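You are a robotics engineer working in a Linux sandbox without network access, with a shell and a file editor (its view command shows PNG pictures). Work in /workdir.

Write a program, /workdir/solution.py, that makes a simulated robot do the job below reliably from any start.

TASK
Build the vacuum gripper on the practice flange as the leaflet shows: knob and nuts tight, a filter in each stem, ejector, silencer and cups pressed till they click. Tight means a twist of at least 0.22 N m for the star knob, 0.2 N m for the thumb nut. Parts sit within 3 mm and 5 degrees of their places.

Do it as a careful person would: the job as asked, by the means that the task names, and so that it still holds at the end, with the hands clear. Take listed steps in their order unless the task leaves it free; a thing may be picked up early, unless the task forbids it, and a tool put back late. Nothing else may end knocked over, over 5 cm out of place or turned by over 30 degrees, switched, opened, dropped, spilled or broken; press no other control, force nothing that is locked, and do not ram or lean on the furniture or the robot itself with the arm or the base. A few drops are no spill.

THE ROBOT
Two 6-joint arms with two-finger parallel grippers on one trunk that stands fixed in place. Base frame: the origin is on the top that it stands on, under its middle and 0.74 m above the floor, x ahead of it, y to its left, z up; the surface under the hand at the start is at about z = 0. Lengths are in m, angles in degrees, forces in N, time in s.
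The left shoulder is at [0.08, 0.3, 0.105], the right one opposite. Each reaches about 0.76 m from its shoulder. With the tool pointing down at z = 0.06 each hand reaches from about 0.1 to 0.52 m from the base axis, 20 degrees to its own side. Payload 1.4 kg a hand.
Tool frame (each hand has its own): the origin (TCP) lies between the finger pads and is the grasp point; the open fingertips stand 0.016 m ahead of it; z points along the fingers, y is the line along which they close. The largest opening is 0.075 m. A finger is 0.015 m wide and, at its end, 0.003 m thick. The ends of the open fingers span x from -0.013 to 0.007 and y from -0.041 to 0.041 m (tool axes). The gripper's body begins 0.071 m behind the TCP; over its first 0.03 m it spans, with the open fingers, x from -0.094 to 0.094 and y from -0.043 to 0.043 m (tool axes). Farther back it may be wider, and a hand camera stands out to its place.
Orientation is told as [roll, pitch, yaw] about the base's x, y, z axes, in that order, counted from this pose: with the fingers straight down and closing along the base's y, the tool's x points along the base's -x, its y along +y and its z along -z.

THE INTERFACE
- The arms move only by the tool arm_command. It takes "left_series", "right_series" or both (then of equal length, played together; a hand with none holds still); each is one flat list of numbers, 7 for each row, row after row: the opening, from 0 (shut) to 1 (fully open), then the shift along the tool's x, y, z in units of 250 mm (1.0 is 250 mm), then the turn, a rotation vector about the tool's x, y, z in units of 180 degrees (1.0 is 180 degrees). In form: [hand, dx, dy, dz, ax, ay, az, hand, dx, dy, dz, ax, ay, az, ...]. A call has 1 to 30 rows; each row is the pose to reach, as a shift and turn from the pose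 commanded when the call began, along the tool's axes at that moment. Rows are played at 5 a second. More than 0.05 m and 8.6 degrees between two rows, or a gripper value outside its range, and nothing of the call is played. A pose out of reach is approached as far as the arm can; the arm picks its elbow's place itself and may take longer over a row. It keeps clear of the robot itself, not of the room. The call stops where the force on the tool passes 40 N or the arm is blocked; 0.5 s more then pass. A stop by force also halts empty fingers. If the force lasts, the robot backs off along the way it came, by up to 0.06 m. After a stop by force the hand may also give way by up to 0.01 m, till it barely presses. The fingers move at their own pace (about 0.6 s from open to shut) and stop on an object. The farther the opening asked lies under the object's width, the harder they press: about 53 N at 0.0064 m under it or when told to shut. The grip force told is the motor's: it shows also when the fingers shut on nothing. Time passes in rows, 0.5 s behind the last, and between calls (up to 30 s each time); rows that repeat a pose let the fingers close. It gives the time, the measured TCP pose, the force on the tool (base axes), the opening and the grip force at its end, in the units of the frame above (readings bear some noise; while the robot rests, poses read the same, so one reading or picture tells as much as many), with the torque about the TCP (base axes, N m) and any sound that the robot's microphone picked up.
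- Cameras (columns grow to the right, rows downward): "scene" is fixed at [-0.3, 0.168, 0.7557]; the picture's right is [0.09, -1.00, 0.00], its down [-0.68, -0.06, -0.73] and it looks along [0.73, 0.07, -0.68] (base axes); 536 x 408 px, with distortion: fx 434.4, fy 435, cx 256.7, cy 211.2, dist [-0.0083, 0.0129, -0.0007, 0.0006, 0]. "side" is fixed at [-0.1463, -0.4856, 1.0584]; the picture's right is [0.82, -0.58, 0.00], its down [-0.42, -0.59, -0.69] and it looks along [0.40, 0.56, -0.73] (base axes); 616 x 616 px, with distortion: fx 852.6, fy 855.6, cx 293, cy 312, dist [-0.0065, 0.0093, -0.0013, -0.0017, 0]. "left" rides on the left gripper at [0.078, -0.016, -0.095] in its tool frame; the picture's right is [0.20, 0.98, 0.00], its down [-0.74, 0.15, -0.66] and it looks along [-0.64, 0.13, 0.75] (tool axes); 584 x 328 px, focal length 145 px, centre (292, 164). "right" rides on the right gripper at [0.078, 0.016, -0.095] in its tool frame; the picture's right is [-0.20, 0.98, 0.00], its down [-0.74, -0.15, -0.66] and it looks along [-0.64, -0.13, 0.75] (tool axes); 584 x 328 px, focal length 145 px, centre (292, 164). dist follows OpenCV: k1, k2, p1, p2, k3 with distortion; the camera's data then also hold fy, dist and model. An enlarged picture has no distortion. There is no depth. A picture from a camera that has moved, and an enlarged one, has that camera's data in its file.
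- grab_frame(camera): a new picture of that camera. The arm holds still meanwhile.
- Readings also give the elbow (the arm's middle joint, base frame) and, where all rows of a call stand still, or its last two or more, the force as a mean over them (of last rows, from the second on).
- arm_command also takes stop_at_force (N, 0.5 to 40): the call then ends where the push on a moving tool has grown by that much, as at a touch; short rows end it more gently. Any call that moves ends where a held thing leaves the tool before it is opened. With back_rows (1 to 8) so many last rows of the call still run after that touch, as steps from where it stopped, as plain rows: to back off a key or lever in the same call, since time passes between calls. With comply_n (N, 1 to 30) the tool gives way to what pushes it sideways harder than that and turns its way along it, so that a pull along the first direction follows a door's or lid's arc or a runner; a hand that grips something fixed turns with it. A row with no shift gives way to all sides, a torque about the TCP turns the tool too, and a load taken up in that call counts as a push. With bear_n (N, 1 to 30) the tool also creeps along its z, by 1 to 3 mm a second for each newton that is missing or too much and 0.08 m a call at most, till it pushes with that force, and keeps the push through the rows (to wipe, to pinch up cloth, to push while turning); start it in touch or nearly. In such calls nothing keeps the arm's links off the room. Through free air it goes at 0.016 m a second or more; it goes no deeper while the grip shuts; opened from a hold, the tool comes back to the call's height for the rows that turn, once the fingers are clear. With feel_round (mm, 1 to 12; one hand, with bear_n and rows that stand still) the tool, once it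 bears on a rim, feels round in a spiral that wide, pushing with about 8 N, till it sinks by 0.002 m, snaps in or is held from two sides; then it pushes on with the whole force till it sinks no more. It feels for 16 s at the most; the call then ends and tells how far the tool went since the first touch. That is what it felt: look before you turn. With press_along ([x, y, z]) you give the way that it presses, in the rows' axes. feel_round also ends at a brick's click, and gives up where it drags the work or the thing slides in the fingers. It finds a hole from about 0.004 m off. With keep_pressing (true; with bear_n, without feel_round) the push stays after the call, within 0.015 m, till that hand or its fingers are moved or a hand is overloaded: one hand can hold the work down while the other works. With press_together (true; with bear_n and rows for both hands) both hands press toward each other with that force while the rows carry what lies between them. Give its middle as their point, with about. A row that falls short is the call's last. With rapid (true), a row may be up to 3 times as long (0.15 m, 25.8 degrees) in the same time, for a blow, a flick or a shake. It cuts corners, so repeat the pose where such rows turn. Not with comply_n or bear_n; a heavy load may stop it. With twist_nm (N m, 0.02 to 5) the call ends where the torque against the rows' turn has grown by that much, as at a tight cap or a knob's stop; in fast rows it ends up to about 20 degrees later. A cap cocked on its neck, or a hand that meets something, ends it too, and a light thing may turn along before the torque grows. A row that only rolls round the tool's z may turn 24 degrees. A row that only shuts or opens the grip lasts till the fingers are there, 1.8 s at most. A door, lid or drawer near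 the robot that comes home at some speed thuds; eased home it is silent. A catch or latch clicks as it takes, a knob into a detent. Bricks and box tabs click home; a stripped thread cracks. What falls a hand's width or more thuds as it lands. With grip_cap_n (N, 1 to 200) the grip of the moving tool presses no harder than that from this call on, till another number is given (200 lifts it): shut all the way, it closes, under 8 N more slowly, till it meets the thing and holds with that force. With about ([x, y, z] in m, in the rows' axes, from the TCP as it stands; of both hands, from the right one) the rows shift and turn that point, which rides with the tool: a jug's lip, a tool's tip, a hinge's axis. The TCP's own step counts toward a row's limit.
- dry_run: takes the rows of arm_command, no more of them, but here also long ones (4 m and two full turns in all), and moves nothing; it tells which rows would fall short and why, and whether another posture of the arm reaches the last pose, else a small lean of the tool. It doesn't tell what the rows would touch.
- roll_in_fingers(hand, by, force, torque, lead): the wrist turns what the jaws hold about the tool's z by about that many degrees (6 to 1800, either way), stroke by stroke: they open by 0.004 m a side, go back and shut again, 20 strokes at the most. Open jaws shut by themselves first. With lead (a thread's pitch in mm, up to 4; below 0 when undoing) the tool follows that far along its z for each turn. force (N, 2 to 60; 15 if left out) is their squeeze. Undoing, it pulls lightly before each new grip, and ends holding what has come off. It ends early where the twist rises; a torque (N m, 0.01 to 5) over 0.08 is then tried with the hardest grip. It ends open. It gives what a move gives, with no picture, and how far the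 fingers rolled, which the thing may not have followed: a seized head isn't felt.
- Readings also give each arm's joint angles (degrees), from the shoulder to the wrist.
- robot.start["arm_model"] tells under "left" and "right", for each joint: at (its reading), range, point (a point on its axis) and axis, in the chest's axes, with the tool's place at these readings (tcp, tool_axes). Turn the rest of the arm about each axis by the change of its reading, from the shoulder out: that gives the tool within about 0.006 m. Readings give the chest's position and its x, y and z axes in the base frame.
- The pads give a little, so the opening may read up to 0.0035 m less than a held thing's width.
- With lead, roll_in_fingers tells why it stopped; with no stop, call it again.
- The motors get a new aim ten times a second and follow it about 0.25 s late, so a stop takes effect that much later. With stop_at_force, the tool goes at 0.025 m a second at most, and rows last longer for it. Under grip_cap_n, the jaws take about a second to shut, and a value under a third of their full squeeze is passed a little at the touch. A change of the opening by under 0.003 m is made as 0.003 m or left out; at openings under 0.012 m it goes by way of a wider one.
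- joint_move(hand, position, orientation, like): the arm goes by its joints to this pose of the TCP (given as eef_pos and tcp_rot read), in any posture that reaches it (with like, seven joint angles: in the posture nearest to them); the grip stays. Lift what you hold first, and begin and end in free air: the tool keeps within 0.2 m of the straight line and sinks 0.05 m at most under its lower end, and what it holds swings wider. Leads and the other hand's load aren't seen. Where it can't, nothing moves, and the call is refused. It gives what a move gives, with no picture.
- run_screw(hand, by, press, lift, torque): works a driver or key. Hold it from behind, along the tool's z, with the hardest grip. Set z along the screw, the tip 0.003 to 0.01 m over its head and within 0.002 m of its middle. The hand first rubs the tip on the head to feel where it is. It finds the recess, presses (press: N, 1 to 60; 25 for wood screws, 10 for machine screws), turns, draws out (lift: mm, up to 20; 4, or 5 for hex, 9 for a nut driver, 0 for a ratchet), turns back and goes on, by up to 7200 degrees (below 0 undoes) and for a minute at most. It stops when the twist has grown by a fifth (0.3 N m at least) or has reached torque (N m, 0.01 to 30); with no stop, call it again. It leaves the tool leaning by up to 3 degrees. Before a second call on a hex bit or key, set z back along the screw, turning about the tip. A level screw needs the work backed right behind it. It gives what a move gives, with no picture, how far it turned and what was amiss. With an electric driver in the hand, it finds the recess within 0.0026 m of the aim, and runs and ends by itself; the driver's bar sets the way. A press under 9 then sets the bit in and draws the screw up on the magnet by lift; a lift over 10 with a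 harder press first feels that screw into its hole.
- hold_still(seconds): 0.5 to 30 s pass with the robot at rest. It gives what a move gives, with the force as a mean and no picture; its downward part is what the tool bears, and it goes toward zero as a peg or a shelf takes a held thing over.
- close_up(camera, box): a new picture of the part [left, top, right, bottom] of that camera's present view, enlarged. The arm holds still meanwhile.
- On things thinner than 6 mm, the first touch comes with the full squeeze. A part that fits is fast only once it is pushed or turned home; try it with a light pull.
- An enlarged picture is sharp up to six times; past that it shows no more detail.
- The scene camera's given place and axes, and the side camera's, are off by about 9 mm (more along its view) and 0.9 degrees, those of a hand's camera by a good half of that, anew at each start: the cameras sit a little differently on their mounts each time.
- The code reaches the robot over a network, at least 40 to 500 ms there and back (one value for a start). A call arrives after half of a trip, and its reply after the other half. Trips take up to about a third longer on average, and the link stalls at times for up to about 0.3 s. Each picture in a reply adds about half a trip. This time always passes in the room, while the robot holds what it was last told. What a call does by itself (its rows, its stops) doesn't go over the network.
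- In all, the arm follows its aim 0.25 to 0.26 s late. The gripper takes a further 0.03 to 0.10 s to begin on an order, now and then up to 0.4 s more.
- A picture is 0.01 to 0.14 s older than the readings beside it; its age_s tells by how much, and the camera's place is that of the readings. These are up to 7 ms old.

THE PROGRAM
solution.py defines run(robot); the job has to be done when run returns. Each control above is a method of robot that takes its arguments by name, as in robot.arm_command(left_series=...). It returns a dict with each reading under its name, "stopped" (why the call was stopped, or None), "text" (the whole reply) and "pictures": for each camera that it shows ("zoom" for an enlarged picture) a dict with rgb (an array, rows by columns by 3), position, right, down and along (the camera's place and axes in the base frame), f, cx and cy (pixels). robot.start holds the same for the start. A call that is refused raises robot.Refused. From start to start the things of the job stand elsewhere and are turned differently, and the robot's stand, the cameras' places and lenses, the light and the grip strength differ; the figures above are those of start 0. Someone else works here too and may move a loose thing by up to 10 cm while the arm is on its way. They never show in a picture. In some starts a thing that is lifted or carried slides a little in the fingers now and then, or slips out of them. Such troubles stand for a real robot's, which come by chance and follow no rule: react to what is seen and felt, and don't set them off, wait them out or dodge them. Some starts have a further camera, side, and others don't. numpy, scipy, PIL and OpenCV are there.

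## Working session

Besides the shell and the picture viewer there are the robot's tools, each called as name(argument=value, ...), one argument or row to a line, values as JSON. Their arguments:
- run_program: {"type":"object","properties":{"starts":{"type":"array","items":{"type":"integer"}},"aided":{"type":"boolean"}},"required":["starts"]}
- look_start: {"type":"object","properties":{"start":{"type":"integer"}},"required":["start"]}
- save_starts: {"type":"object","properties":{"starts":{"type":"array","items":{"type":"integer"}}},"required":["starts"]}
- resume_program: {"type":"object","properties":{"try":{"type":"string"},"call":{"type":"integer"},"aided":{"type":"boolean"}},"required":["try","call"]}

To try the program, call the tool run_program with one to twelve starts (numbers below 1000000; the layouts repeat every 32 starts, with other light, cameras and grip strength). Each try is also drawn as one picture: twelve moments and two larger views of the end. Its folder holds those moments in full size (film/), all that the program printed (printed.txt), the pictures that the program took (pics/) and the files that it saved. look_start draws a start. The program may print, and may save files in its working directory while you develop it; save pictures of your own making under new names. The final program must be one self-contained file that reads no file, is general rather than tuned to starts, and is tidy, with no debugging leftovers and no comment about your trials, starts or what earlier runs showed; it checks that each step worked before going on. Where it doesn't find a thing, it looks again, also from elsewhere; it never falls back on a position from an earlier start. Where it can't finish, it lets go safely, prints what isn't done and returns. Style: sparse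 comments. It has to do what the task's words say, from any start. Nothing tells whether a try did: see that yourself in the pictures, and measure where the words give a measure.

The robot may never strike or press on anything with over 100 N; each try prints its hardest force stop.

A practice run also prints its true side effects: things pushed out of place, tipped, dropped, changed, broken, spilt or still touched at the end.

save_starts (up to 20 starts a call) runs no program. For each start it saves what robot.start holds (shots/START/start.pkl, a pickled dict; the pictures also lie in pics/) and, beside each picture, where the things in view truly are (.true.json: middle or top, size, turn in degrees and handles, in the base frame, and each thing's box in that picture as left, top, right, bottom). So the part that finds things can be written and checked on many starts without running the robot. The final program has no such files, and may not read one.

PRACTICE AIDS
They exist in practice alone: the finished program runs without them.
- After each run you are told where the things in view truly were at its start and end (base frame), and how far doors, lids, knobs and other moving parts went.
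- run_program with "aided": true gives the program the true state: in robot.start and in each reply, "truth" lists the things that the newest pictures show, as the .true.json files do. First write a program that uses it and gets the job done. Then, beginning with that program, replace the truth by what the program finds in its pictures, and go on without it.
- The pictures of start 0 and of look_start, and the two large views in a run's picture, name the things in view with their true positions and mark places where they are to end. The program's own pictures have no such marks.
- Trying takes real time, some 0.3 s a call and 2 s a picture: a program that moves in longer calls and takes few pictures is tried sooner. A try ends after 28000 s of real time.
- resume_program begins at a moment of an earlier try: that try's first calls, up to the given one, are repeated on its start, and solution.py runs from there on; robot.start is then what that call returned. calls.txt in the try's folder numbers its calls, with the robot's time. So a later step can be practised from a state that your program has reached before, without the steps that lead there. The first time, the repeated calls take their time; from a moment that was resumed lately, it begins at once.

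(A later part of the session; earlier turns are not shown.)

View /workdir/v/a.png

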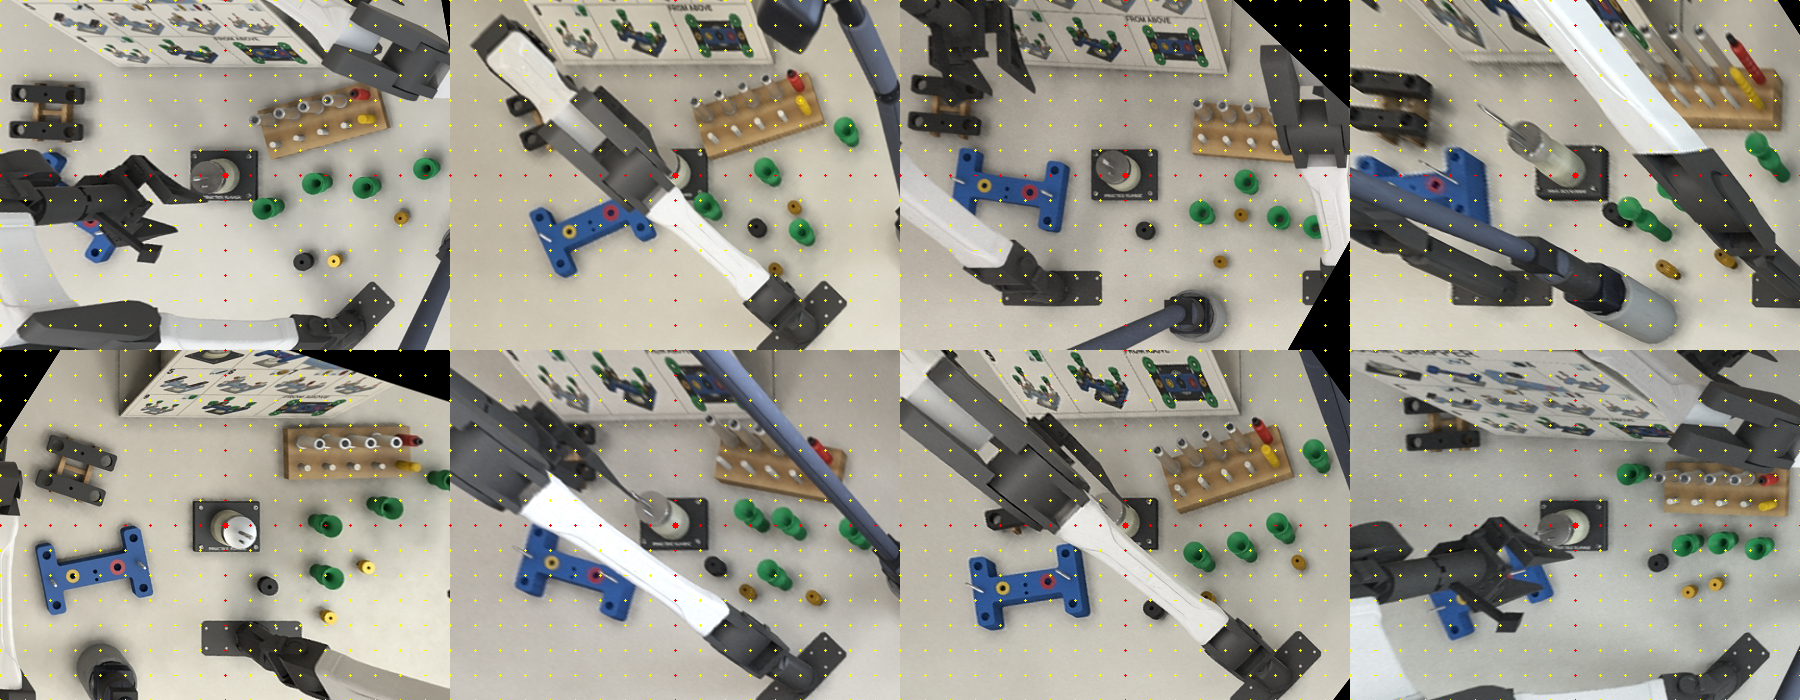

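```bash
cd /workdir; ls; ls src runs; cat build.sh; cat src/kin.py
```

```text
__pycache__
_all.py
build.sh
devlib.py
err0.pkl
lay.pkl
lay.py
mont.py
pics
refine.py
runs
shots
solution.py
src
start0
t.py
v
w0.pkl
world0.py
runs:
001_start0
004_start0
005_start0
006_start0
007_start0

src:
arm0.py
dbg0.py
kin.py
shapes.py
t1.py
t2.py
t3.py
vision.py
#!/bin/bash
cd /workdir; cat "$@" > solution.py; python3 -m py_compile solution.py
import math

import cv2
import numpy as np
from scipy.spatial.transform import Rotation

DOWN = np.diag([-1.0, 1.0, -1.0])
UP = np.array([0.0, 0.0, 1.0])


def rot(v):
    return Rotation.from_rotvec(np.asarray(v, float)).as_matrix()


def rotvec(R):
    return Rotation.from_matrix(R).as_rotvec()


def rx(a):
    c, s = math.cos(a), math.sin(a)
    return np.array([[1, 0, 0], [0, c, -s], [0, s, c]])


def ry(a):
    c, s = math.cos(a), math.sin(a)
    return np.array([[c, 0, s], [0, 1, 0], [-s, 0, c]])


def rz(a):
    c, s = math.cos(a), math.sin(a)
    return np.array([[c, -s, 0], [s, c, 0], [0, 0, 1]])


def pose(p=(0, 0, 0), R=None):
    T = np.eye(4)
    T[:3, 3] = p
    if R is not None:
        T[:3, :3] = R
    return T


def inv(T):
    return pose(-T[:3, :3].T @ T[:3, 3], T[:3, :3].T)


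def apply(T, P):
    return np.asarray(P, float) @ T[:3, :3].T + T[:3, 3]


def unit(v):
    return np.asarray(v, float) / np.linalg.norm(v)


def wrap(a):
    return (a + math.pi) % (2 * math.pi) - math.pi


def rpy_to_R(rpy):
    return Rotation.from_euler('xyz', rpy, degrees=True).as_matrix() @ DOWN


def R_to_rpy(R):
    return Rotation.from_matrix(R @ DOWN).as_euler('xyz', degrees=True)


# Joint vector: turn, shoulder, elbow, wrist pitch, wrist yaw, roll; radians, the same sense on both arms.
SIDE = {'left': 1, 'right': -1}
UPPER, FORE, FORE_BEND = 0.264, 0.25224, math.atan2(0.06, 0.245)
WRIST, HAND, CRANK = 0.074, 0.1663, 0.044
LOW = np.radians([-148, -88, 16, -88, -88, -118])
HIGH = np.radians([148, 118, 175, 88, 88, 118])


def foot(hand):
    return np.array([0.06, 0.3 * SIDE[hand], 0.105])


def joints_of(hand, angles):
    a, s = np.radians(angles), SIDE[hand]
    return np.array([-s * a[0], a[1], a[3], a[4], s * (a[5] - math.pi / 2), s * a[6]])


def chain(hand, q):
    """Points on the six joint axes, the axes, and the tool's pose."""
    R1 = rz(q[0])
    shoulder = foot(hand) + 0.02 * R1[:, 0]
    elbow = shoulder + UPPER * (R1 @ ry(q[1]))[:, 2]
    wrist = elbow + FORE * (R1 @ ry(q[1] + q[2] - FORE_BEND))[:, 2]
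    R4 = R1 @ ry(q[1] + q[2] + q[3])
    cross = wrist + WRIST * R4[:, 2]
    R5 = R4 @ rx(-q[4])
    R6 = R5 @ rz(-q[5])
    T = pose(cross + R6 @ [CRANK, 0, HAND], R6)
    points = np.array([foot(hand), shoulder, elbow, wrist, cross, cross])
    axes = np.array([UP, R1[:, 1], R1[:, 1], R1[:, 1], -R4[:, 0], -R5[:, 2]])
    return points, axes, T


def forward(hand, q):
    return chain(hand, q)[2]


def inverse(hand, T):
    """Joint vector for a tool pose (limits unchecked), or None if it lies too far."""
    R = T[:3, :3]
    c = T[:3, 3] - R @ [CRANK, 0, HAND] - foot(hand)
    q0 = math.atan2(c[1], c[0])
    L = rz(-q0) @ R
    q4 = math.asin(max(-1.0, min(1.0, L[1, 2])))
    pitch = math.atan2(L[0, 2], L[2, 2]) % (2 * math.pi)
    E = (ry(pitch) @ rx(-q4)).T @ L
    q5 = -math.atan2(E[1, 0], E[0, 0])
    r = math.hypot(c[0], c[1]) - 0.02 - WRIST * math.sin(pitch)
    h = c[2] - WRIST * math.cos(pitch)
    cos = (r * r + h * h - UPPER ** 2 - FORE ** 2) / (2 * UPPER * FORE)
    if abs(cos) > 1:
        return None
    bend = math.acos(cos)
    q1 = math.atan2(r, h) - math.atan2(FORE * math.sin(bend), UPPER + FORE * math.cos(bend))
    q2 = bend + FORE_BEND
    return np.array([q0, q1, q2, pitch - q1 - q2, q4, q5])


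def slack(hand, T):
    """Degrees left to the nearest joint limit; negative when out of reach."""
    q = inverse(hand, T)
    return -90.0 if q is None else math.degrees(min((q - LOW).min(), (HIGH - q).min()))
```

```bash
cd /workdir; cat src/shapes.py; cat src/vision.py
```

```text
# ---------------------------------------------------------------- shapes of the parts (mm in, metres kept)

MM = 0.001
STEP = 1.6 * MM


def circle(x, y, z, r, step=STEP):
    a = np.linspace(0, 2 * math.pi, max(20, int(2 * math.pi * r / step)), endpoint=False)
    c, s = np.cos(a), np.sin(a)
    return np.stack([x + r * c, y + r * s, z + 0 * a], 1), np.stack([-s, c, 0 * a], 1)


def segment(a, b, step=STEP):
    a, b = np.asarray(a, float), np.asarray(b, float)
    n = max(1, int(np.linalg.norm(b - a) / step))
    return a + np.outer((np.arange(n) + 0.5) / n, b - a), np.tile(unit(b - a), (n, 1))


def joined(curves):
    return tuple(np.concatenate(column) for column in zip(*curves))


class Round:
    """An upright turned piece, given as (radius, height) pairs from below."""

    def __init__(self, cue, profile, at=(0, 0)):
        self.cue = cue
        self.r, self.z = np.array(profile, float).T * MM
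        self.x, self.y = np.array(at, float) * MM
        self.z0, self.z1 = self.z[0], self.z[-1]
        self.centre = np.array([self.x, self.y, (self.z0 + self.z1) / 2])
        self.size = math.hypot(self.r.max(), (self.z1 - self.z0) / 2)
        self.rims = [circle(self.x, self.y, z, r) for r, z in zip(self.r, self.z)]

    def inside(self, P):
        return np.hypot(P[..., 0] - self.x, P[..., 1] - self.y) < np.interp(P[..., 2], self.z, self.r)

    def edges(self, eye):
        curves = list(self.rims)
        away, bearing = math.hypot(eye[0] - self.x, eye[1] - self.y), math.atan2(eye[1] - self.y, eye[0] - self.x)
        for r0, z0, r1, z1 in zip(self.r, self.z, self.r[1:], self.z[1:]):
            reach = r0 + (r1 - r0) * (eye[2] - z0) / (z1 - z0)
            if z1 - z0 > 2.5 * MM and abs(reach) < away:
                for sign in (-1, 1):
                    a = bearing + sign * math.acos(reach / away)
                    c, s = math.cos(a), math.sin(a)
                    curves.append(segment([self.x + r0 * c, self.y + r0 * s, z0], [self.x + r1 * c, self.y + r1 * s, z1]))
        return joined(curves)


class Slab:
    """A level plate with rounded corners."""

    def __init__(self, cue, length, width, z0, z1, corner=0.0, at=(0, 0), step=2.5):
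        self.cue = cue
        self.half = np.array([length, width]) * MM / 2
        self.z0, self.z1, self.corner = z0 * MM, z1 * MM, corner * MM
        self.centre = np.array([*at, (z0 + z1) / 2]) * MM
        self.size = math.hypot(*self.half, (self.z1 - self.z0) / 2)
        (a, b), (c, d) = self.half, self.half - self.corner
        curves = []
        for z in (self.z0, self.z1):
            for s in (-1, 1):
                curves += [segment([-c, s * b, z], [c, s * b, z], step * MM), segment([s * a, -d, z], [s * a, d, z], step * MM)]
            if corner > 2:
                P, T = circle(0, 0, z, self.corner)
                curves.append((P + np.sign(P) * [c, d, 0], T))
        P, T = joined(curves)
        self.outline = P + [*self.centre[:2], 0], T

    def inside(self, P):
        d = np.maximum(np.abs(P[..., :2] - self.centre[:2]) - self.half + self.corner, 0)
        return np.hypot(d[..., 0], d[..., 1]) <= self.corner

    def edges(self, eye):
        return self.outline


class Wedge:
    """A piece of oblong section, given as rows (z, x0, x1, y0, y1)."""

    def __init__(self, cue, rows):
        self.cue = cue
        self.z, *self.sides = np.array(rows, float).T * MM
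        self.z0, self.z1 = self.z[0], self.z[-1]
        x0, x1, y0, y1 = self.sides
        ribs = np.array([np.stack([x, y, self.z], 1) for x, y in ((x0, y0), (x1, y0), (x1, y1), (x0, y1))])
        self.centre = (ribs.min((0, 1)) + ribs.max((0, 1))) / 2
        self.size = np.linalg.norm(ribs - self.centre, axis=2).max()
        self.outline = joined([segment(a, b, MM) for rib in ribs for a, b in zip(rib, rib[1:])]
                              + [segment(ribs[k - 1, -1], ribs[k, -1], 0.3 * MM) for k in range(4)])

    def inside(self, P):
        x0, x1, y0, y1 = (np.interp(P[..., 2], self.z, side) for side in self.sides)
        return (P[..., 0] > x0) & (P[..., 0] < x1) & (P[..., 1] > y0) & (P[..., 1] < y1)

    def edges(self, eye):
        return self.outline


class Shape:
    """Solid pieces, and marks: level circles (cue of their inside, x, y, z, radius)."""

    def __init__(self, solids, marks=()):
        self.solids = solids
        self.marks = []
        for cue, *place in marks:
            x, y, z, r = np.array(place, float) * MM
            P, T = circle(x, y, z, r)
            self.marks.append((cue, P, T, np.cross(T, UP)))


CORNERS = [(i, j) for i in (-1, 1) for j in (-1, 1)]
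STEM_AT, STUD_AT, PORT_AT = (87, 50), 87, 45
FLANGE_TOP, FRAME_THICK, COLLAR, KEEPER_THICK, TRAY_TOP, REST_TOP = 40, 16, 4, 8, 14, 12

FINGER = [(-68, -94, 6.5, 2.5, 25), (-50, -94, 6.5, 2.5, 23), (-38, -58.5, 6.5, 2.1, 16.2), (-17.6, -35.5, 6.5, 0.75, 7.5),
          (12, -7.4, 6.5, -0.1, 2.05), (13, -6.4, 5.5, -0.1, 1.9)]


def finger(sign):
    rows = [(z, x0, x1, *sorted((sign * y0, sign * y1))) for z, x0, x1, y0, y1 in FINGER]
    return Shape([Wedge(None, rows[:3]), Wedge('dark', rows[2:4]), Wedge('dark', rows[3:])])


# Each part's origin is the middle of the face that it rests on once built in.
SHAPES = {
    'finger+': finger(1), 'finger-': finger(-1),
    'palm': Shape([Slab(None, 106, 92, -89, -61, 0, (-44, 0)), Round(None, [(29, -165), (29, -89)], (-44, 0))]),
    'flange': Shape(
        [Slab('dark', 130, 100, 0, 6), Round('light', [(34, 6), (34, 17), (28, 30)]),
         Round('any', [(31.5, 32), (31.5, 40)]), Round('any', [(4, 40), (4, 69), (3, 70)]),
         Round('any', [(3, 40), (3, 50), (1.5, 52)], (0, -16))],
        [('light', 54 * i, 39 * j, 7, 4.6) for i, j in CORNERS]),
    'frame': Shape(
        [Slab('blue', 150, 48, 0, 16)] + [Slab('blue', 34, 136, 0, 16, 7, (s * STUD_AT, 0)) for s in (-1, 1)]
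        + [Round('any', [(3, 16), (3, 39), (2, 40)], (s * STUD_AT, 0)) for s in (-1, 1)],
        [('hole', i * STEM_AT[0], j * STEM_AT[1], 16, 8.3) for i, j in CORNERS]
        + [('yellow', -PORT_AT, 0, 16.1, 13), ('red', PORT_AT, 0, 16.1, 15), ('hole', 0, 0, 16, 4.3), ('hole', 0, -16, 16, 3.4)]),
    'keeper': Shape([Slab('dark', 34, 136, 0, 8, 6)], [('any', 0, s * STEM_AT[1], 8, 11.4) for s in (-1, 1)] + [('hole', 0, 0, 8, 3.5)]),
    'rest': Shape([Slab('wood', 112, 10, 0, 12, 0, (0, s * 28)) for s in (-1, 1)]),
    'tray': Shape([Slab('wood', 240, 100, 0, 14, step=4)]),
    'stem': Shape([Round(None, [(8, -10), (8, 0)]), Round('any', [(14, 0), (14, 4)]), Round('any', [(11, 4), (11, 38.5), (9.5, 40)])],
                  [('hole', 0, 0, 39.5, 6.6), ('any', 0, 0, 4, 14)]),
    'filter': Shape([Round('white', [(6, 0), (6, 23), (5, 24)])]),
    'silencer': Shape([Round(None, [(5, -10), (5, 0)]), Round('yellow', [(9, 0), (9, 30), (7, 32)])]),
    'ejector': Shape([Round(None, [(7, -10), (7, 0)]), Round('red', [(11, 0), (11, 30), (9, 32)]), Round('dark', [(6.5, 32), (6.5, 38)])]),
    'knob': Shape([Round('dark', [(17.2, 0), (17.2, 16)])], [('hole', 0, 0, 16, 4.2)]),
    'nut': Shape([Round('yellow', [(12.5, 0), (12.5, 13)])], [('hole', 0, 0, 13, 3.3)]),
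    'cup': Shape([Round('green', [(14.5, 0), (14.5, 12), (19.5, 18.5), (14, 25), (21, 34), (21, 35)])]),
}


# ---------------------------------------------------------------- fitting shapes to pictures

# Weights on red, green and blue under which a thing reads higher than what lies around it.
CUES = {'blue': (-1, 0, 1), 'green': (-0.5, 1, -0.5), 'yellow': (0.5, 0.5, -1), 'wood': (1.2, 0, -1.2), 'red': (1, -1, 0),
        'dark': (-0.33, -0.33, -0.33), 'hole': (-0.4, -0.4, -0.6), 'light': (0.33, 0.33, 0.33), 'white': (0, 0, 1),
        'any': (0.33, 0.33, 0.33)}
CUE_NAMES = list(CUES)
ANY = CUE_NAMES.index('any')


class Thing:
    def __init__(self, kind, T):
        self.kind, self.T, self.shape = kind, T, SHAPES[kind]

    @property
    def p(self):
        return self.T[:3, 3]

    @property
    def yaw(self):
        return math.atan2(self.T[1, 0], self.T[0, 0])


def table_white(rgb):
    px = rgb.reshape(-1, 3)[::7].astype(float)
    level = px.mean(1)
    px = px[(np.ptp(px, axis=1) < 0.25 * level) & (level > 0.55 * np.percentile(level, 90))]
    return np.median(px, axis=0)


class View:
    def __init__(self, picture, white=None):
        self.rgb = picture['rgb']
        self.h, self.w = self.rgb.shape[:2]
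        self.f = np.array([picture['f'], picture.get('fy') or picture['f']], float)
        self.c = np.array([picture['cx'], picture['cy']], float) - 0.5
        dist = picture.get('dist')
        if dist is not None and np.any(dist):
            K = np.array([[self.f[0], 0, self.c[0]], [0, self.f[1], self.c[1]], [0, 0, 1]])
            self.rgb = cv2.undistort(self.rgb, K, np.array(dist, float))
        u, _, v = np.linalg.svd(np.array([picture['right'], picture['down'], picture['along']], float).T)
        self.T = pose(picture['position'], u @ v)
        self.white = table_white(self.rgb) if white is None else white
        self.image = (self.rgb / self.white).astype(np.float32)
        self.blocked = np.zeros((self.h, self.w), bool)
        self.slopes = {}

    def pixels(self, C):
        return C[..., :2] / np.maximum(C[..., 2:], 1e-3) * self.f + self.c

    def project(self, P):
        return self.pixels(apply(inv(self.T), P))

    def rays(self, uv):
        d = (np.asarray(uv, float) - self.c) / self.f
        return np.concatenate([d, np.ones_like(d[..., :1])], -1) @ self.T[:3, :3].T

    def on_level(self, uv, z):
        d = self.rays(uv)
        return self.T[:3, 3] + d * ((z - self.T[2, 3]) / np.minimum(d[..., 2:], -1e-3))

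    def free(self, uv, margin=2):
        u, v = uv[..., 0], uv[..., 1]
        ok = (u > margin) & (v > margin) & (u < self.w - 1 - margin) & (v < self.h - 1 - margin)
        return ok & ~self.blocked[np.clip(v, 0, self.h - 1).astype(int), np.clip(u, 0, self.w - 1).astype(int)]

    def slope(self, cue, blur):
        """Gradient of a cue, scaled so that a sharp step reads as its height."""
        if (cue, blur) not in self.slopes:
            g = cv2.GaussianBlur(self.image @ np.float32(CUES[CUE_NAMES[cue]]), (0, 0), blur)
            k = 2.5 * math.hypot(blur, 1.0) / 8
            self.slopes[cue, blur] = np.dstack([cv2.Sobel(g, -1, 1, 0), cv2.Sobel(g, -1, 0, 1)]) * k
        return self.slopes[cue, blur]

    def falls(self, uv, normal, cues, blur):
        """How much each sample's cue falls along its normal; uv is samples by trials by 2."""
        out = np.zeros(uv.shape[:2], np.float32)
        for cue in np.unique(cues):
            pick = cues == cue
            g = cv2.remap(self.slope(cue, blur), uv[pick].astype(np.float32), None, cv2.INTER_LINEAR)
            n = normal[pick][:, None, :].astype(np.float32)
            along = -(g[..., 0] * n[..., 0] + g[..., 1] * n[..., 1])
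            across = np.abs(g[..., 0] * n[..., 1] - g[..., 1] * n[..., 0])
            out[pick] = np.maximum((np.abs(along) if cue == ANY else along) - 0.7 * across, 0)
        return out


def first_hits(things, eye, dirs):
    """For rays eye + t * dirs: t of the first solid met, and a number for its thing and cue."""
    depth, owner = np.full(len(dirs), np.inf), np.full(len(dirs), -1)
    steps = np.linspace(0.002, 0.998, 24)
    for k, thing in enumerate(things):
        back = inv(thing.T)
        e, D = apply(back, eye), dirs @ back[:3, :3].T
        dd = (D * D).sum(1)
        for solid in thing.shape.solids:
            mid = D @ (solid.centre - e) / dd
            half = solid.size ** 2 - ((e + D * mid[:, None] - solid.centre) ** 2).sum(1)
            near = np.flatnonzero((half > 0) & (mid > 0))
            if not len(near):
                continue
            d, half, mid = D[near], np.sqrt(half[near] / dd[near]), mid[near]
            dz = np.where(np.abs(d[:, 2]) < 1e-6, 1e-6, d[:, 2])
            ta, tb = (solid.z0 - e[2]) / dz, (solid.z1 - e[2]) / dz
            lo, hi = np.maximum(np.minimum(ta, tb), mid - half), np.minimum(np.maximum(ta, tb), mid + half)
            t = lo[:, None] + (hi - lo)[:, None] * steps
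            t = np.where(solid.inside(e + d[:, None] * t[..., None]) & (hi > lo)[:, None], t, np.inf).min(1)
            nearer = t < depth[near]
            depth[near[nearer]] = t[nearer]
            owner[near[nearer]] = 16 * k + (CUE_NAMES.index(solid.cue) if solid.cue else 15)
    return depth, owner


def visible_edges(view, thing, scene, most=500):
    """The thing's edges that the view shows: points in its own frame, outward normals in the picture, cues."""
    things = [thing] + [t for t in scene if t is not thing]
    eye, to_camera = view.T[:3, 3], inv(view.T) @ thing.T
    own_eye = apply(inv(thing.T), eye)
    parts = [(s.cue, *s.edges(own_eye), None) for s in thing.shape.solids if s.cue] + thing.shape.marks
    P, T = joined([p[1:3] for p in parts])
    cues = np.concatenate([np.full(len(p[1]), CUE_NAMES.index(p[0])) for p in parts])
    out = np.concatenate([np.zeros_like(p[1]) if p[3] is None else p[3] for p in parts])
    C = apply(to_camera, P)
    uv = view.pixels(C)
    keep = (C[:, 2] > 0.02) & view.free(uv) & (apply(thing.T, P)[:, 2] > -0.002)
    P, T, cues, out, C, uv = (a[keep] for a in (P, T, cues, out, C, uv))
    if not len(P):
        return P, uv, cues
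    along = view.pixels(apply(to_camera, P + 1e-4 * T)) - uv
    normal = along[:, ::-1] * [1, -1] / (np.linalg.norm(along, axis=1, keepdims=True) + 1e-9)
    side = normal * (0.45 * MM * view.f[0] / C[:, 2:])
    depth, owner = first_hits(things, eye, view.rays(np.concatenate([uv - side, uv + side])))
    depth, owner = depth.reshape(2, -1), owner.reshape(2, -1)
    is_mark = out.any(1)
    mine = owner == cues
    grain = 5 * MM * C[:, 2] / np.linalg.norm(C, axis=1)
    behind = np.where(mine[0], depth[1], depth[0]) > C[:, 2] - 0.3 * grain
    front = np.where(mine[0], depth[0], depth[1]) > C[:, 2] - 2 * grain
    alike = np.where(mine[0], owner[1], owner[0])
    outline = (mine[0] != mine[1]) & behind & front & ((alike < 0) | (alike % 16 != cues) | (cues == ANY))
    keep = np.where(is_mark, (depth.min(0) > C[:, 2] - 0.5 * grain) & (own_eye[2] > P[:, 2]), outline)
    outward = ((view.pixels(apply(to_camera, P + 1e-4 * out)) - uv) * normal).sum(1) > 0
    normal = normal * np.where(np.where(is_mark, outward, mine[0]), 1, -1)[:, None]
    keep = np.flatnonzero(keep)
    if len(keep) > most:
        keep = keep[np.linspace(0, len(keep) - 1, most).astype(int)]
    return P[keep], normal[keep], cues[keep]


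def pixel_motion(view, P):
    """Pixels of world points and their change with the points' places."""
    C = apply(inv(view.T), P)
    A = np.zeros((len(P), 2, 3))
    A[:, 0, 0], A[:, 1, 1] = view.f[0] / C[:, 2], view.f[1] / C[:, 2]
    A[:, :, 2] = -view.f * C[:, :2] / C[:, 2:] ** 2
    return view.pixels(C), A @ view.T[:3, :3].T


def twist_motion(A, arms):
    return np.concatenate([A, np.cross(arms[:, None, :], A)], 2)


def nudged(T, x, pivot=None):
    """A pose shifted by x[:3] and turned by x[3:] about the pivot, both in base axes."""
    pivot = T[:3, 3] if pivot is None else pivot
    R = rot(x[3:6])
    return pose(pivot + x[:3] + R @ (T[:3, 3] - pivot), R @ T[:3, :3])


def strength(fall):
    fall = np.maximum(fall - 0.02, 0)
    return fall / (fall + 0.08)


def search(view, uv, normal, cues, J, trials=1500):
    """The change x (unit normal prior) whose pixel shifts J x put the most samples on edges."""
    rng = np.random.default_rng(0)
    if len(uv) > 260:
        pick = np.linspace(0, len(uv) - 1, 260).astype(int)
        uv, normal, cues, J = uv[pick], normal[pick], cues[pick], J[pick]
    _, gain, axes = np.linalg.svd(J.reshape(-1, J.shape[2]) / math.sqrt(len(J)), full_matrices=False)
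    X = rng.normal(size=(trials, len(gain))) * np.where(np.arange(len(gain)) < 2, 1.3, 0.8) @ axes
    X[0] = 0
    blur = min([b for b in (1, 1.5, 2, 3, 4, 6) if b > gain[0] / 8] + [8])
    while True:
        moved = uv[:, None] + np.moveaxis(J @ X.T, 2, 1)
        score = strength(view.falls(moved, normal, cues, blur)).mean(0) - 0.004 * (X * X).sum(1)
        best = X[np.argsort(-score)[:12]]
        if blur == 1 and len(X) < trials:
            return best[0]
        scatter = np.minimum(1.0 * blur / np.maximum(gain, 1e-6), 0.5)
        X = np.repeat(best, 40, 0) + (rng.normal(size=(480, len(gain))) * scatter) @ axes
        X[::40] = best
        blur = max([b for b in (1.5, 2, 3, 4, 6) if b < 0.7 * blur] + [1])


def settle(view, uv, normal, cues, J, x, reach=5):
    """Robust least squares from the change x (from the samples' places) on; gives residuals and weights."""
    offsets = np.arange(-reach, reach + 0.01, 0.5)
    fall = view.falls(uv[:, None] + normal[:, None] * offsets[:, None], normal, cues, 1)
    a, b, c = fall[:, :-2], fall[:, 1:-1], fall[:, 2:]
    peak = np.where((b >= a) & (b > c) & (b > 0.35 * fall.max(1, keepdims=True)), strength(b), 0)
    where = offsets[1:-1] + 0.25 * (a - c) / np.minimum(a - 2 * b + c, -1e-6)
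    N = (normal[:, :, None] * J).sum(1)
    share = min(1.0, 60 / len(uv))
    step = np.zeros(len(x))
    rows = np.arange(len(uv))
    for width in (2.5, 2.0, 1.5, 1.2, 1.0, 1.0):
        like = peak / (1 + ((where - (N @ step)[:, None]) / width) ** 2) ** 2
        k = like.argmax(1)
        weight, target = like[rows, k], np.where(like[rows, k] > 0, where[rows, k], 0)
        H = N.T @ (N * (weight * share / 0.5 ** 2)[:, None]) + np.eye(len(x))
        step = np.linalg.solve(H, N.T @ (weight * share / 0.5 ** 2 * target) - x)
    found = (peak[rows, k] > 0.25) & (np.abs(target - N @ step) < 1.5)
    return x + step, np.linalg.inv(H), found, target


class Fit:
    """Moves the camera and the things, each within its spread (6 by n: shift and turn), till the edges agree."""

    def __init__(self, view, spreads, scene=(), camera=None, wide=True):
        self.view, self.things = view, list(spreads)
        self.scene = self.things + [t for t in scene if t not in spreads]
        blocks = [np.zeros((6, 0)) if s is None else s for s in [camera] + list(spreads.values())]
        ends = np.cumsum([b.shape[1] for b in blocks])
        self.blocks = [(b, slice(e - b.shape[1], e)) for b, e in zip(blocks, ends)]
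        self.starts = [view.T] + [t.T for t in self.things]
        self.x, self.cov = np.zeros(ends[-1]), np.eye(ends[-1])
        self.support = {t: 0.0 for t in self.things}
        self.count = {t: 0 for t in self.things}
        for turn in range(3):
            if turn < 2:
                self.edges = [visible_edges(view, t, self.scene) for t in self.things]
            uv, normal, cues, J, whose = self.samples()
            if len(uv) < 8:
                return
            if turn == 0 and wide:
                self.place(search(view, uv, normal, cues, J))
                continue
            x, self.cov, found, _ = settle(view, uv, normal, cues, J, self.x)
            self.place(x)
        self.found = found
        for k, t in enumerate(self.things):
            self.count[t] = int((whose == k).sum())
            self.support[t] = float(found[whose == k].mean()) if self.count[t] else 0.0

    def place(self, x):
        self.x = x
        for holder, start, (spread, part) in zip([self.view] + self.things, self.starts, self.blocks):
            holder.T = nudged(start, spread @ x[part])

    def samples(self):
        out = []
        for k, (thing, (P, normal, cues)) in enumerate(zip(self.things, self.edges)):
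            P = apply(thing.T, P)
            uv, A = pixel_motion(self.view, P)
            J = np.zeros((len(P), 2, len(self.x)))
            for (spread, part), pivot, sign in ((self.blocks[0], self.view.T[:3, 3], -1), (self.blocks[k + 1], thing.p, 1)):
                J[:, :, part] = sign * twist_motion(A, P - pivot) @ spread
            out.append((uv, normal, cues, J, np.full(len(P), k)))
        return joined(out)


def spread(xy=0.0, z=0.0, tilt=0.0, yaw=0.0):
    """Spread of a pose, from mm and degrees."""
    s = np.array([xy * MM, xy * MM, z * MM, *np.radians([tilt, tilt, yaw])])
    return np.diag(s)[:, s > 0]
```

```bash
cd /workdir; cat src/arm0.py src/dbg0.py; cat devlib.py; cat mont.py; cat lay.py; cat world0.py
```

```text
class Arm:
    def __init__(self, robot, hand):
        self.robot, self.hand = robot, hand
        self.grip = 1.0
        self.take(robot.start)

    def take(self, reply):
        h = self.hand
        self.reply = reply
        self.T = pose(reply[h + '_eef_pos'], rpy_to_R(reply[h + '_tcp_rot']))
        self.q = joints_of(h, reply[h + '_joint angles'])
        self.width = reply[h + '_gripper_width']
        self.force = np.array(reply[h + '_wrist_force'])
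        return reply

    def row(self, D, grip=None):
        g = self.grip if grip is None else grip
        return [g, *(D[:3, 3] / 0.25), *(rotvec(D[:3, :3]) / math.pi)]

    def play(self, rows, **options):
        flat = [round(float(v), 6) for row in rows for v in row]
        return self.take(self.robot.arm_command(**{self.hand + '_series': flat}, **options))

    def line(self, goal, step=0.03, **options):
        D = inv(self.T) @ goal
        w = rotvec(D[:3, :3])
        n = max(1, math.ceil(max(np.linalg.norm(D[:3, 3]) / step, np.linalg.norm(w) / 0.14)))
        if n > 30:
            self.line(self.T @ pose(D[:3, 3] / 2, rot(w / 2)), step, **options)
            return self.line(goal, step, **options)
        return self.play([self.row(pose(D[:3, 3] * k / n, rot(w * k / n))) for k in range(1, n + 1)], **options)

    def go(self, goal, tol=0.002, tries=4, step=0.03):
        for _ in range(tries):
            self.line(goal, step)
            if np.linalg.norm(self.T[:3, 3] - goal[:3, 3]) < tol:
                break

    def set_grip(self, g, **options):
        self.grip = g
        return self.play([self.row(np.eye(4))], **options)

    def jump(self, goal):
        return self.take(self.robot.joint_move(hand=self.hand, position=[float(v) for v in goal[:3, 3]],
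                                               orientation=[float(v) for v in R_to_rpy(goal[:3, :3])]))


def tool_at(hand, p, tilt=0.0, roll=0.0):
    a = math.atan2(p[1] - foot(hand)[1], p[0] - foot(hand)[0])
    return pose(p, rz(a) @ ry(-math.radians(tilt)) @ rz(math.radians(roll)) @ DOWN)

import pickle
LOG=[]
def snap(robot, arm, cam, box=None, tag=''):
    r = robot.grab_frame(camera=cam) if box is None else robot.close_up(camera=cam, box=[int(v) for v in box])
    p = r['pictures'][cam if box is None else 'zoom']
    LOG.append(dict(tag=tag,cam=cam,box=box,pic=p,q=arm.q.copy(),T=arm.T.copy(),width=arm.width,truth=r.get('truth')))
    return p
def px(p, X):
    d=np.array(X)-p['position']
    return np.array([p['cx']+p['f']*d@p['right']/(d@p['along']), p['cy']+p['f']*d@p['down']/(d@p['along'])])
def zoom(robot, arm, p, cam, X, k, tag):
    u=px(p,X); h,w=p['rgb'].shape[:2]
    x0=min(max(u[0]-w/k/2,0),w-w/k); y0=min(max(u[1]-h/k/2,0),h-h/k)
    return snap(robot,arm,cam,[x0,y0,x0+w/k,y0+h/k],tag)
import sys, pickle, json, glob, cv2, numpy as np
sys.path.insert(0,'/workdir/src')
from kin import *
from mont import mont
np.set_printoptions(precision=4,suppress=True,linewidth=200)
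def camT(p):
    R=np.array([p['right'],p['down'],p['along']],float).T
    u,s,v=np.linalg.svd(R)
    return pose(p['position'],u@v)
def proj(p,T,X):
    c=apply(inv(T),X); x=c[...,:2]/c[...,2:]
    if 'dist' in p:
        k1,k2,p1,p2,k3=p['dist']; r2=(x**2).sum(-1,keepdims=True); a,b=x[...,:1],x[...,1:]
        x=x*(1+k1*r2+k2*r2*r2)+np.concatenate([2*p1*a*b+p2*(r2+2*a*a),p1*(r2+2*b*b)+2*p2*a*b],-1)
    return x*[p['f'],p.get('fy',p['f'])]+[p['cx'],p['cy']]
def rect(p,T,O,half,res=0.0002,grid=0.01):
    xs=np.arange(-half[0],half[0],res); ys=np.arange(half[1],-half[1],-res)
    X,Y=np.meshgrid(xs,ys); P=apply(O,np.stack([X,Y,0*X],-1)); u=proj(p,T,P).astype(np.float32)
    im=cv2.remap(p['rgb'][:,:,::-1].copy(),u[...,0],u[...,1],cv2.INTER_CUBIC)
    if grid:
        for x in np.arange(-30,31)*grid:
            for y in np.arange(-30,31)*grid:
                cv2.circle(im,(int(round((x+half[0])/res)),int(round((half[1]-y)/res))),1 if x or y else 3,(0,255,255) if x and y else (0,0,255),-1)
    return im
def true_cam(start,cam):
    from scipy.optimize import least_squares
    st=pickle.load(open(f'/workdir/shots/{start}/start.pkl','rb')); p=st['pictures'][cam]; T0=camT(p)
    th=[t for t in json.load(open(f'/workdir/shots/{start}/pics/000_{cam}.true.json'))['things'] if 'box' in t]
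    def pts(t):
        a=np.linspace(0,2*np.pi,40); c=np.array(t['centre']); z0,z1=t['foot_top_z']
        prof={'filter':[(0.0055,0.015),(0.0055,z1)],'cup stem':[(0.014,0.014),(0.014,0.018),(0.010,z1)],'star knob':[(0.0175,0),(0.0175,z1)],'suction cup':[(0.0135,0),(0.0205,z1)]}.get(t['name'])
        if t['name']=='keeper plate':
            return apply(pose(c,rz(np.radians(t['yaw']))),[(i*0.016,j*0.067,k*0.004) for i in(-1,1) for j in(-1,1) for k in(-1,1)])
        if prof: return np.concatenate([np.stack([c[0]+r*np.cos(a),c[1]+r*np.sin(a),z+0*a],1) for r,z in prof])
    def res(x):
        T=T0@pose(x[:3],rot(x[3:])); r=[]
        for t in th:
            P=pts(t)
            if P is None: continue
            u=proj(p,T,P); r+=list(np.r_[u.min(0),u.max(0)]-np.array(t['box']))
        return np.r_[r,x[:3]/0.01,x[3:]/0.02]
    o=least_squares(res,np.zeros(6),loss='cauchy',f_scale=1.0)
    return T0@pose(o.x[:3],rot(o.x[3:])),o.x,np.median(np.abs(o.fun))
def load(*names):
    g={}
    exec(compile(''.join(open(f'/workdir/src/{n}.py').read() for n in names),'/workdir/_all.py','exec'),g)
    open('/workdir/_all.py','w').write(''.join(open(f'/workdir/src/{n}.py').read() for n in names))
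    return g
def draw(fit,scale=2,crop=None):
    v=fit.view; im=cv2.resize(v.rgb[:,:,::-1].copy(),None,fx=scale,fy=scale,interpolation=cv2.INTER_CUBIC)
    uv,normal,cues,J,whose=fit.samples(); found=getattr(fit,'found',np.zeros(len(uv),bool))
    for u,f in zip(uv,found):
        cv2.circle(im,tuple(int(x) for x in np.round(((u+0.5)*scale-0.5)*16)),12,(0,255,255) if f else (255,0,255),-1,cv2.LINE_AA,4)
    if crop and len(uv):
        c=((uv.min(0)+uv.max(0))/2*scale).astype(int); x0=max(0,min(c[0]-crop[0]//2,im.shape[1]-crop[0])); y0=max(0,min(c[1]-crop[1]//2,im.shape[0]-crop[1]))
        im=im[y0:y0+crop[1],x0:x0+crop[0]]
    return im
import sys, cv2, numpy as np
def mont(files, out, cols=2, scale=1.0, label=True):
    ims=[cv2.imread(f) if isinstance(f,str) else f for f in files]
    ims=[cv2.resize(i,None,fx=scale,fy=scale,interpolation=cv2.INTER_CUBIC if scale>1 else cv2.INTER_AREA) for i in ims]
    h=max(i.shape[0] for i in ims); w=max(i.shape[1] for i in ims)
    rows=(len(ims)+cols-1)//cols
    M=np.zeros((rows*h,cols*w,3),np.uint8)
    for k,i in enumerate(ims):
        r,c=divmod(k,cols)
        M[r*h:r*h+i.shape[0],c*w:c*w+i.shape[1]]=i
        if label and isinstance(files[k],str):
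            cv2.putText(M,files[k].replace('/pics/','/')[-26:],(c*w+3,r*h+12),cv2.FONT_HERSHEY_SIMPLEX,0.4,(0,0,255),1)
    cv2.imwrite(out,M)
if __name__=='__main__':
    mont(sys.argv[4:],sys.argv[1],int(sys.argv[2]),float(sys.argv[3]))
import json, glob, pickle, numpy as np
import cv2
M=np.full((4*420,8*300,3),255,np.uint8)
names=set()
for s in range(32):
    th={}
    for f in glob.glob(f'shots/{s}/pics/*.true.json'):
        for t in json.load(open(f))['things']:
            th[(t['name'],tuple(t['centre']))]=t
            names.add((t['name'],tuple(t['size']),tuple(t.get('foot_top_z',()))))
    st=pickle.load(open(f'shots/{s}/start.pkl','rb'))
    fr=[t for t in th.values() if t['name']=='gripper frame']
    kp=[t for t in th.values() if t['name']=='keeper plate']
    sm=[t for t in th.values() if t['name']=='cup stem']
    kn=[t for t in th.values() if t['name']=='star knob']
    print(s,list(st['pictures']),'L',st['left_eef_pos'],'R',st['right_eef_pos'],'fr',[(t['centre'][:2],t['yaw']) for t in fr],'kp',[(t['centre'][:2],t['yaw']) for t in kp],'stem',sm[0]['centre'][:2],sm[0]['yaw'],'kn',[t['centre'][:2] for t in kn])
    r,c=divmod(s,8)
    def px(p): return (int(c*300+150-p[1]*220),int(r*420+330-p[0]*220))
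    for t in th.values():
        col={'gripper frame':(255,0,0),'keeper plate':(0,0,0),'cup stem':(128,128,128),'filter':(200,200,0),'star knob':(0,0,0),'suction cup':(0,160,0)}.get(t['name'],(0,0,255))
        a=np.radians(t['yaw']);R=np.array([[np.cos(a),-np.sin(a)],[np.sin(a),np.cos(a)]])
        pts=[px(np.array(t['centre'][:2])+R@np.array([i*t['size'][0]/2,j*t['size'][1]/2])) for i,j in((1,1),(1,-1),(-1,-1),(-1,1))]
        cv2.polylines(M,[np.array(pts)],True,col,1)
    for y in(0.3,-0.3):
        cv2.circle(M,px((0.06,y)),5,(0,0,255),-1)
    cv2.circle(M,px((0.0,0)),5,(0,0,0),-1)
    cv2.putText(M,str(s),(c*300+5,r*420+20),0,0.7,(0,0,0),2)
    cv2.rectangle(M,(c*300,r*420),(c*300+300,r*420+420),(200,200,200))
cv2.imwrite('v/a.png',M)
for n in sorted(names): print(n)
from devlib import *
globals().update(load('kin','shapes','vision'))
def lv(x,y,z,yaw=0): return pose([x,y,z],rz(np.radians(yaw)))
def world0():
    W={'frame':Thing('frame',lv(0.612,0.511,0,-167)),'flange':Thing('flange',lv(0.451,0.260,0,-135)),'k1':Thing('keeper',lv(0.754,0.437,0.012,-47)),'k2':Thing('keeper',lv(0.803,0.384,0.012,-47)),
     'rest':Thing('rest',lv(0.7785,0.4105,0,-47)),'knob':Thing('knob',lv(0.214,0.264,0)),'nut':Thing('nut',lv(0.1735,0.217,0))}
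    for i,c in enumerate([(0.334,0.231),(0.301,0.128),(0.226,0.064),(0.169,-0.046)]): W[f'cup{i}']=Thing('cup',lv(*c,0))
    tr=lv(0.3885,0.038,0,-120); W['tray']=Thing('tray',tr)
    for i in range(4):
        W[f'stem{i}']=Thing('stem',tr@lv(-0.096+0.048*i,0.025,0.014)); W[f'filter{i}']=Thing('filter',tr@lv(-0.096+0.048*i,-0.025,0.004))
    W['sil']=Thing('silencer',tr@lv(0.096,-0.025,0.014)); W['ej']=Thing('ejector',tr@lv(0.096,0.025,0.014))
    return W
```

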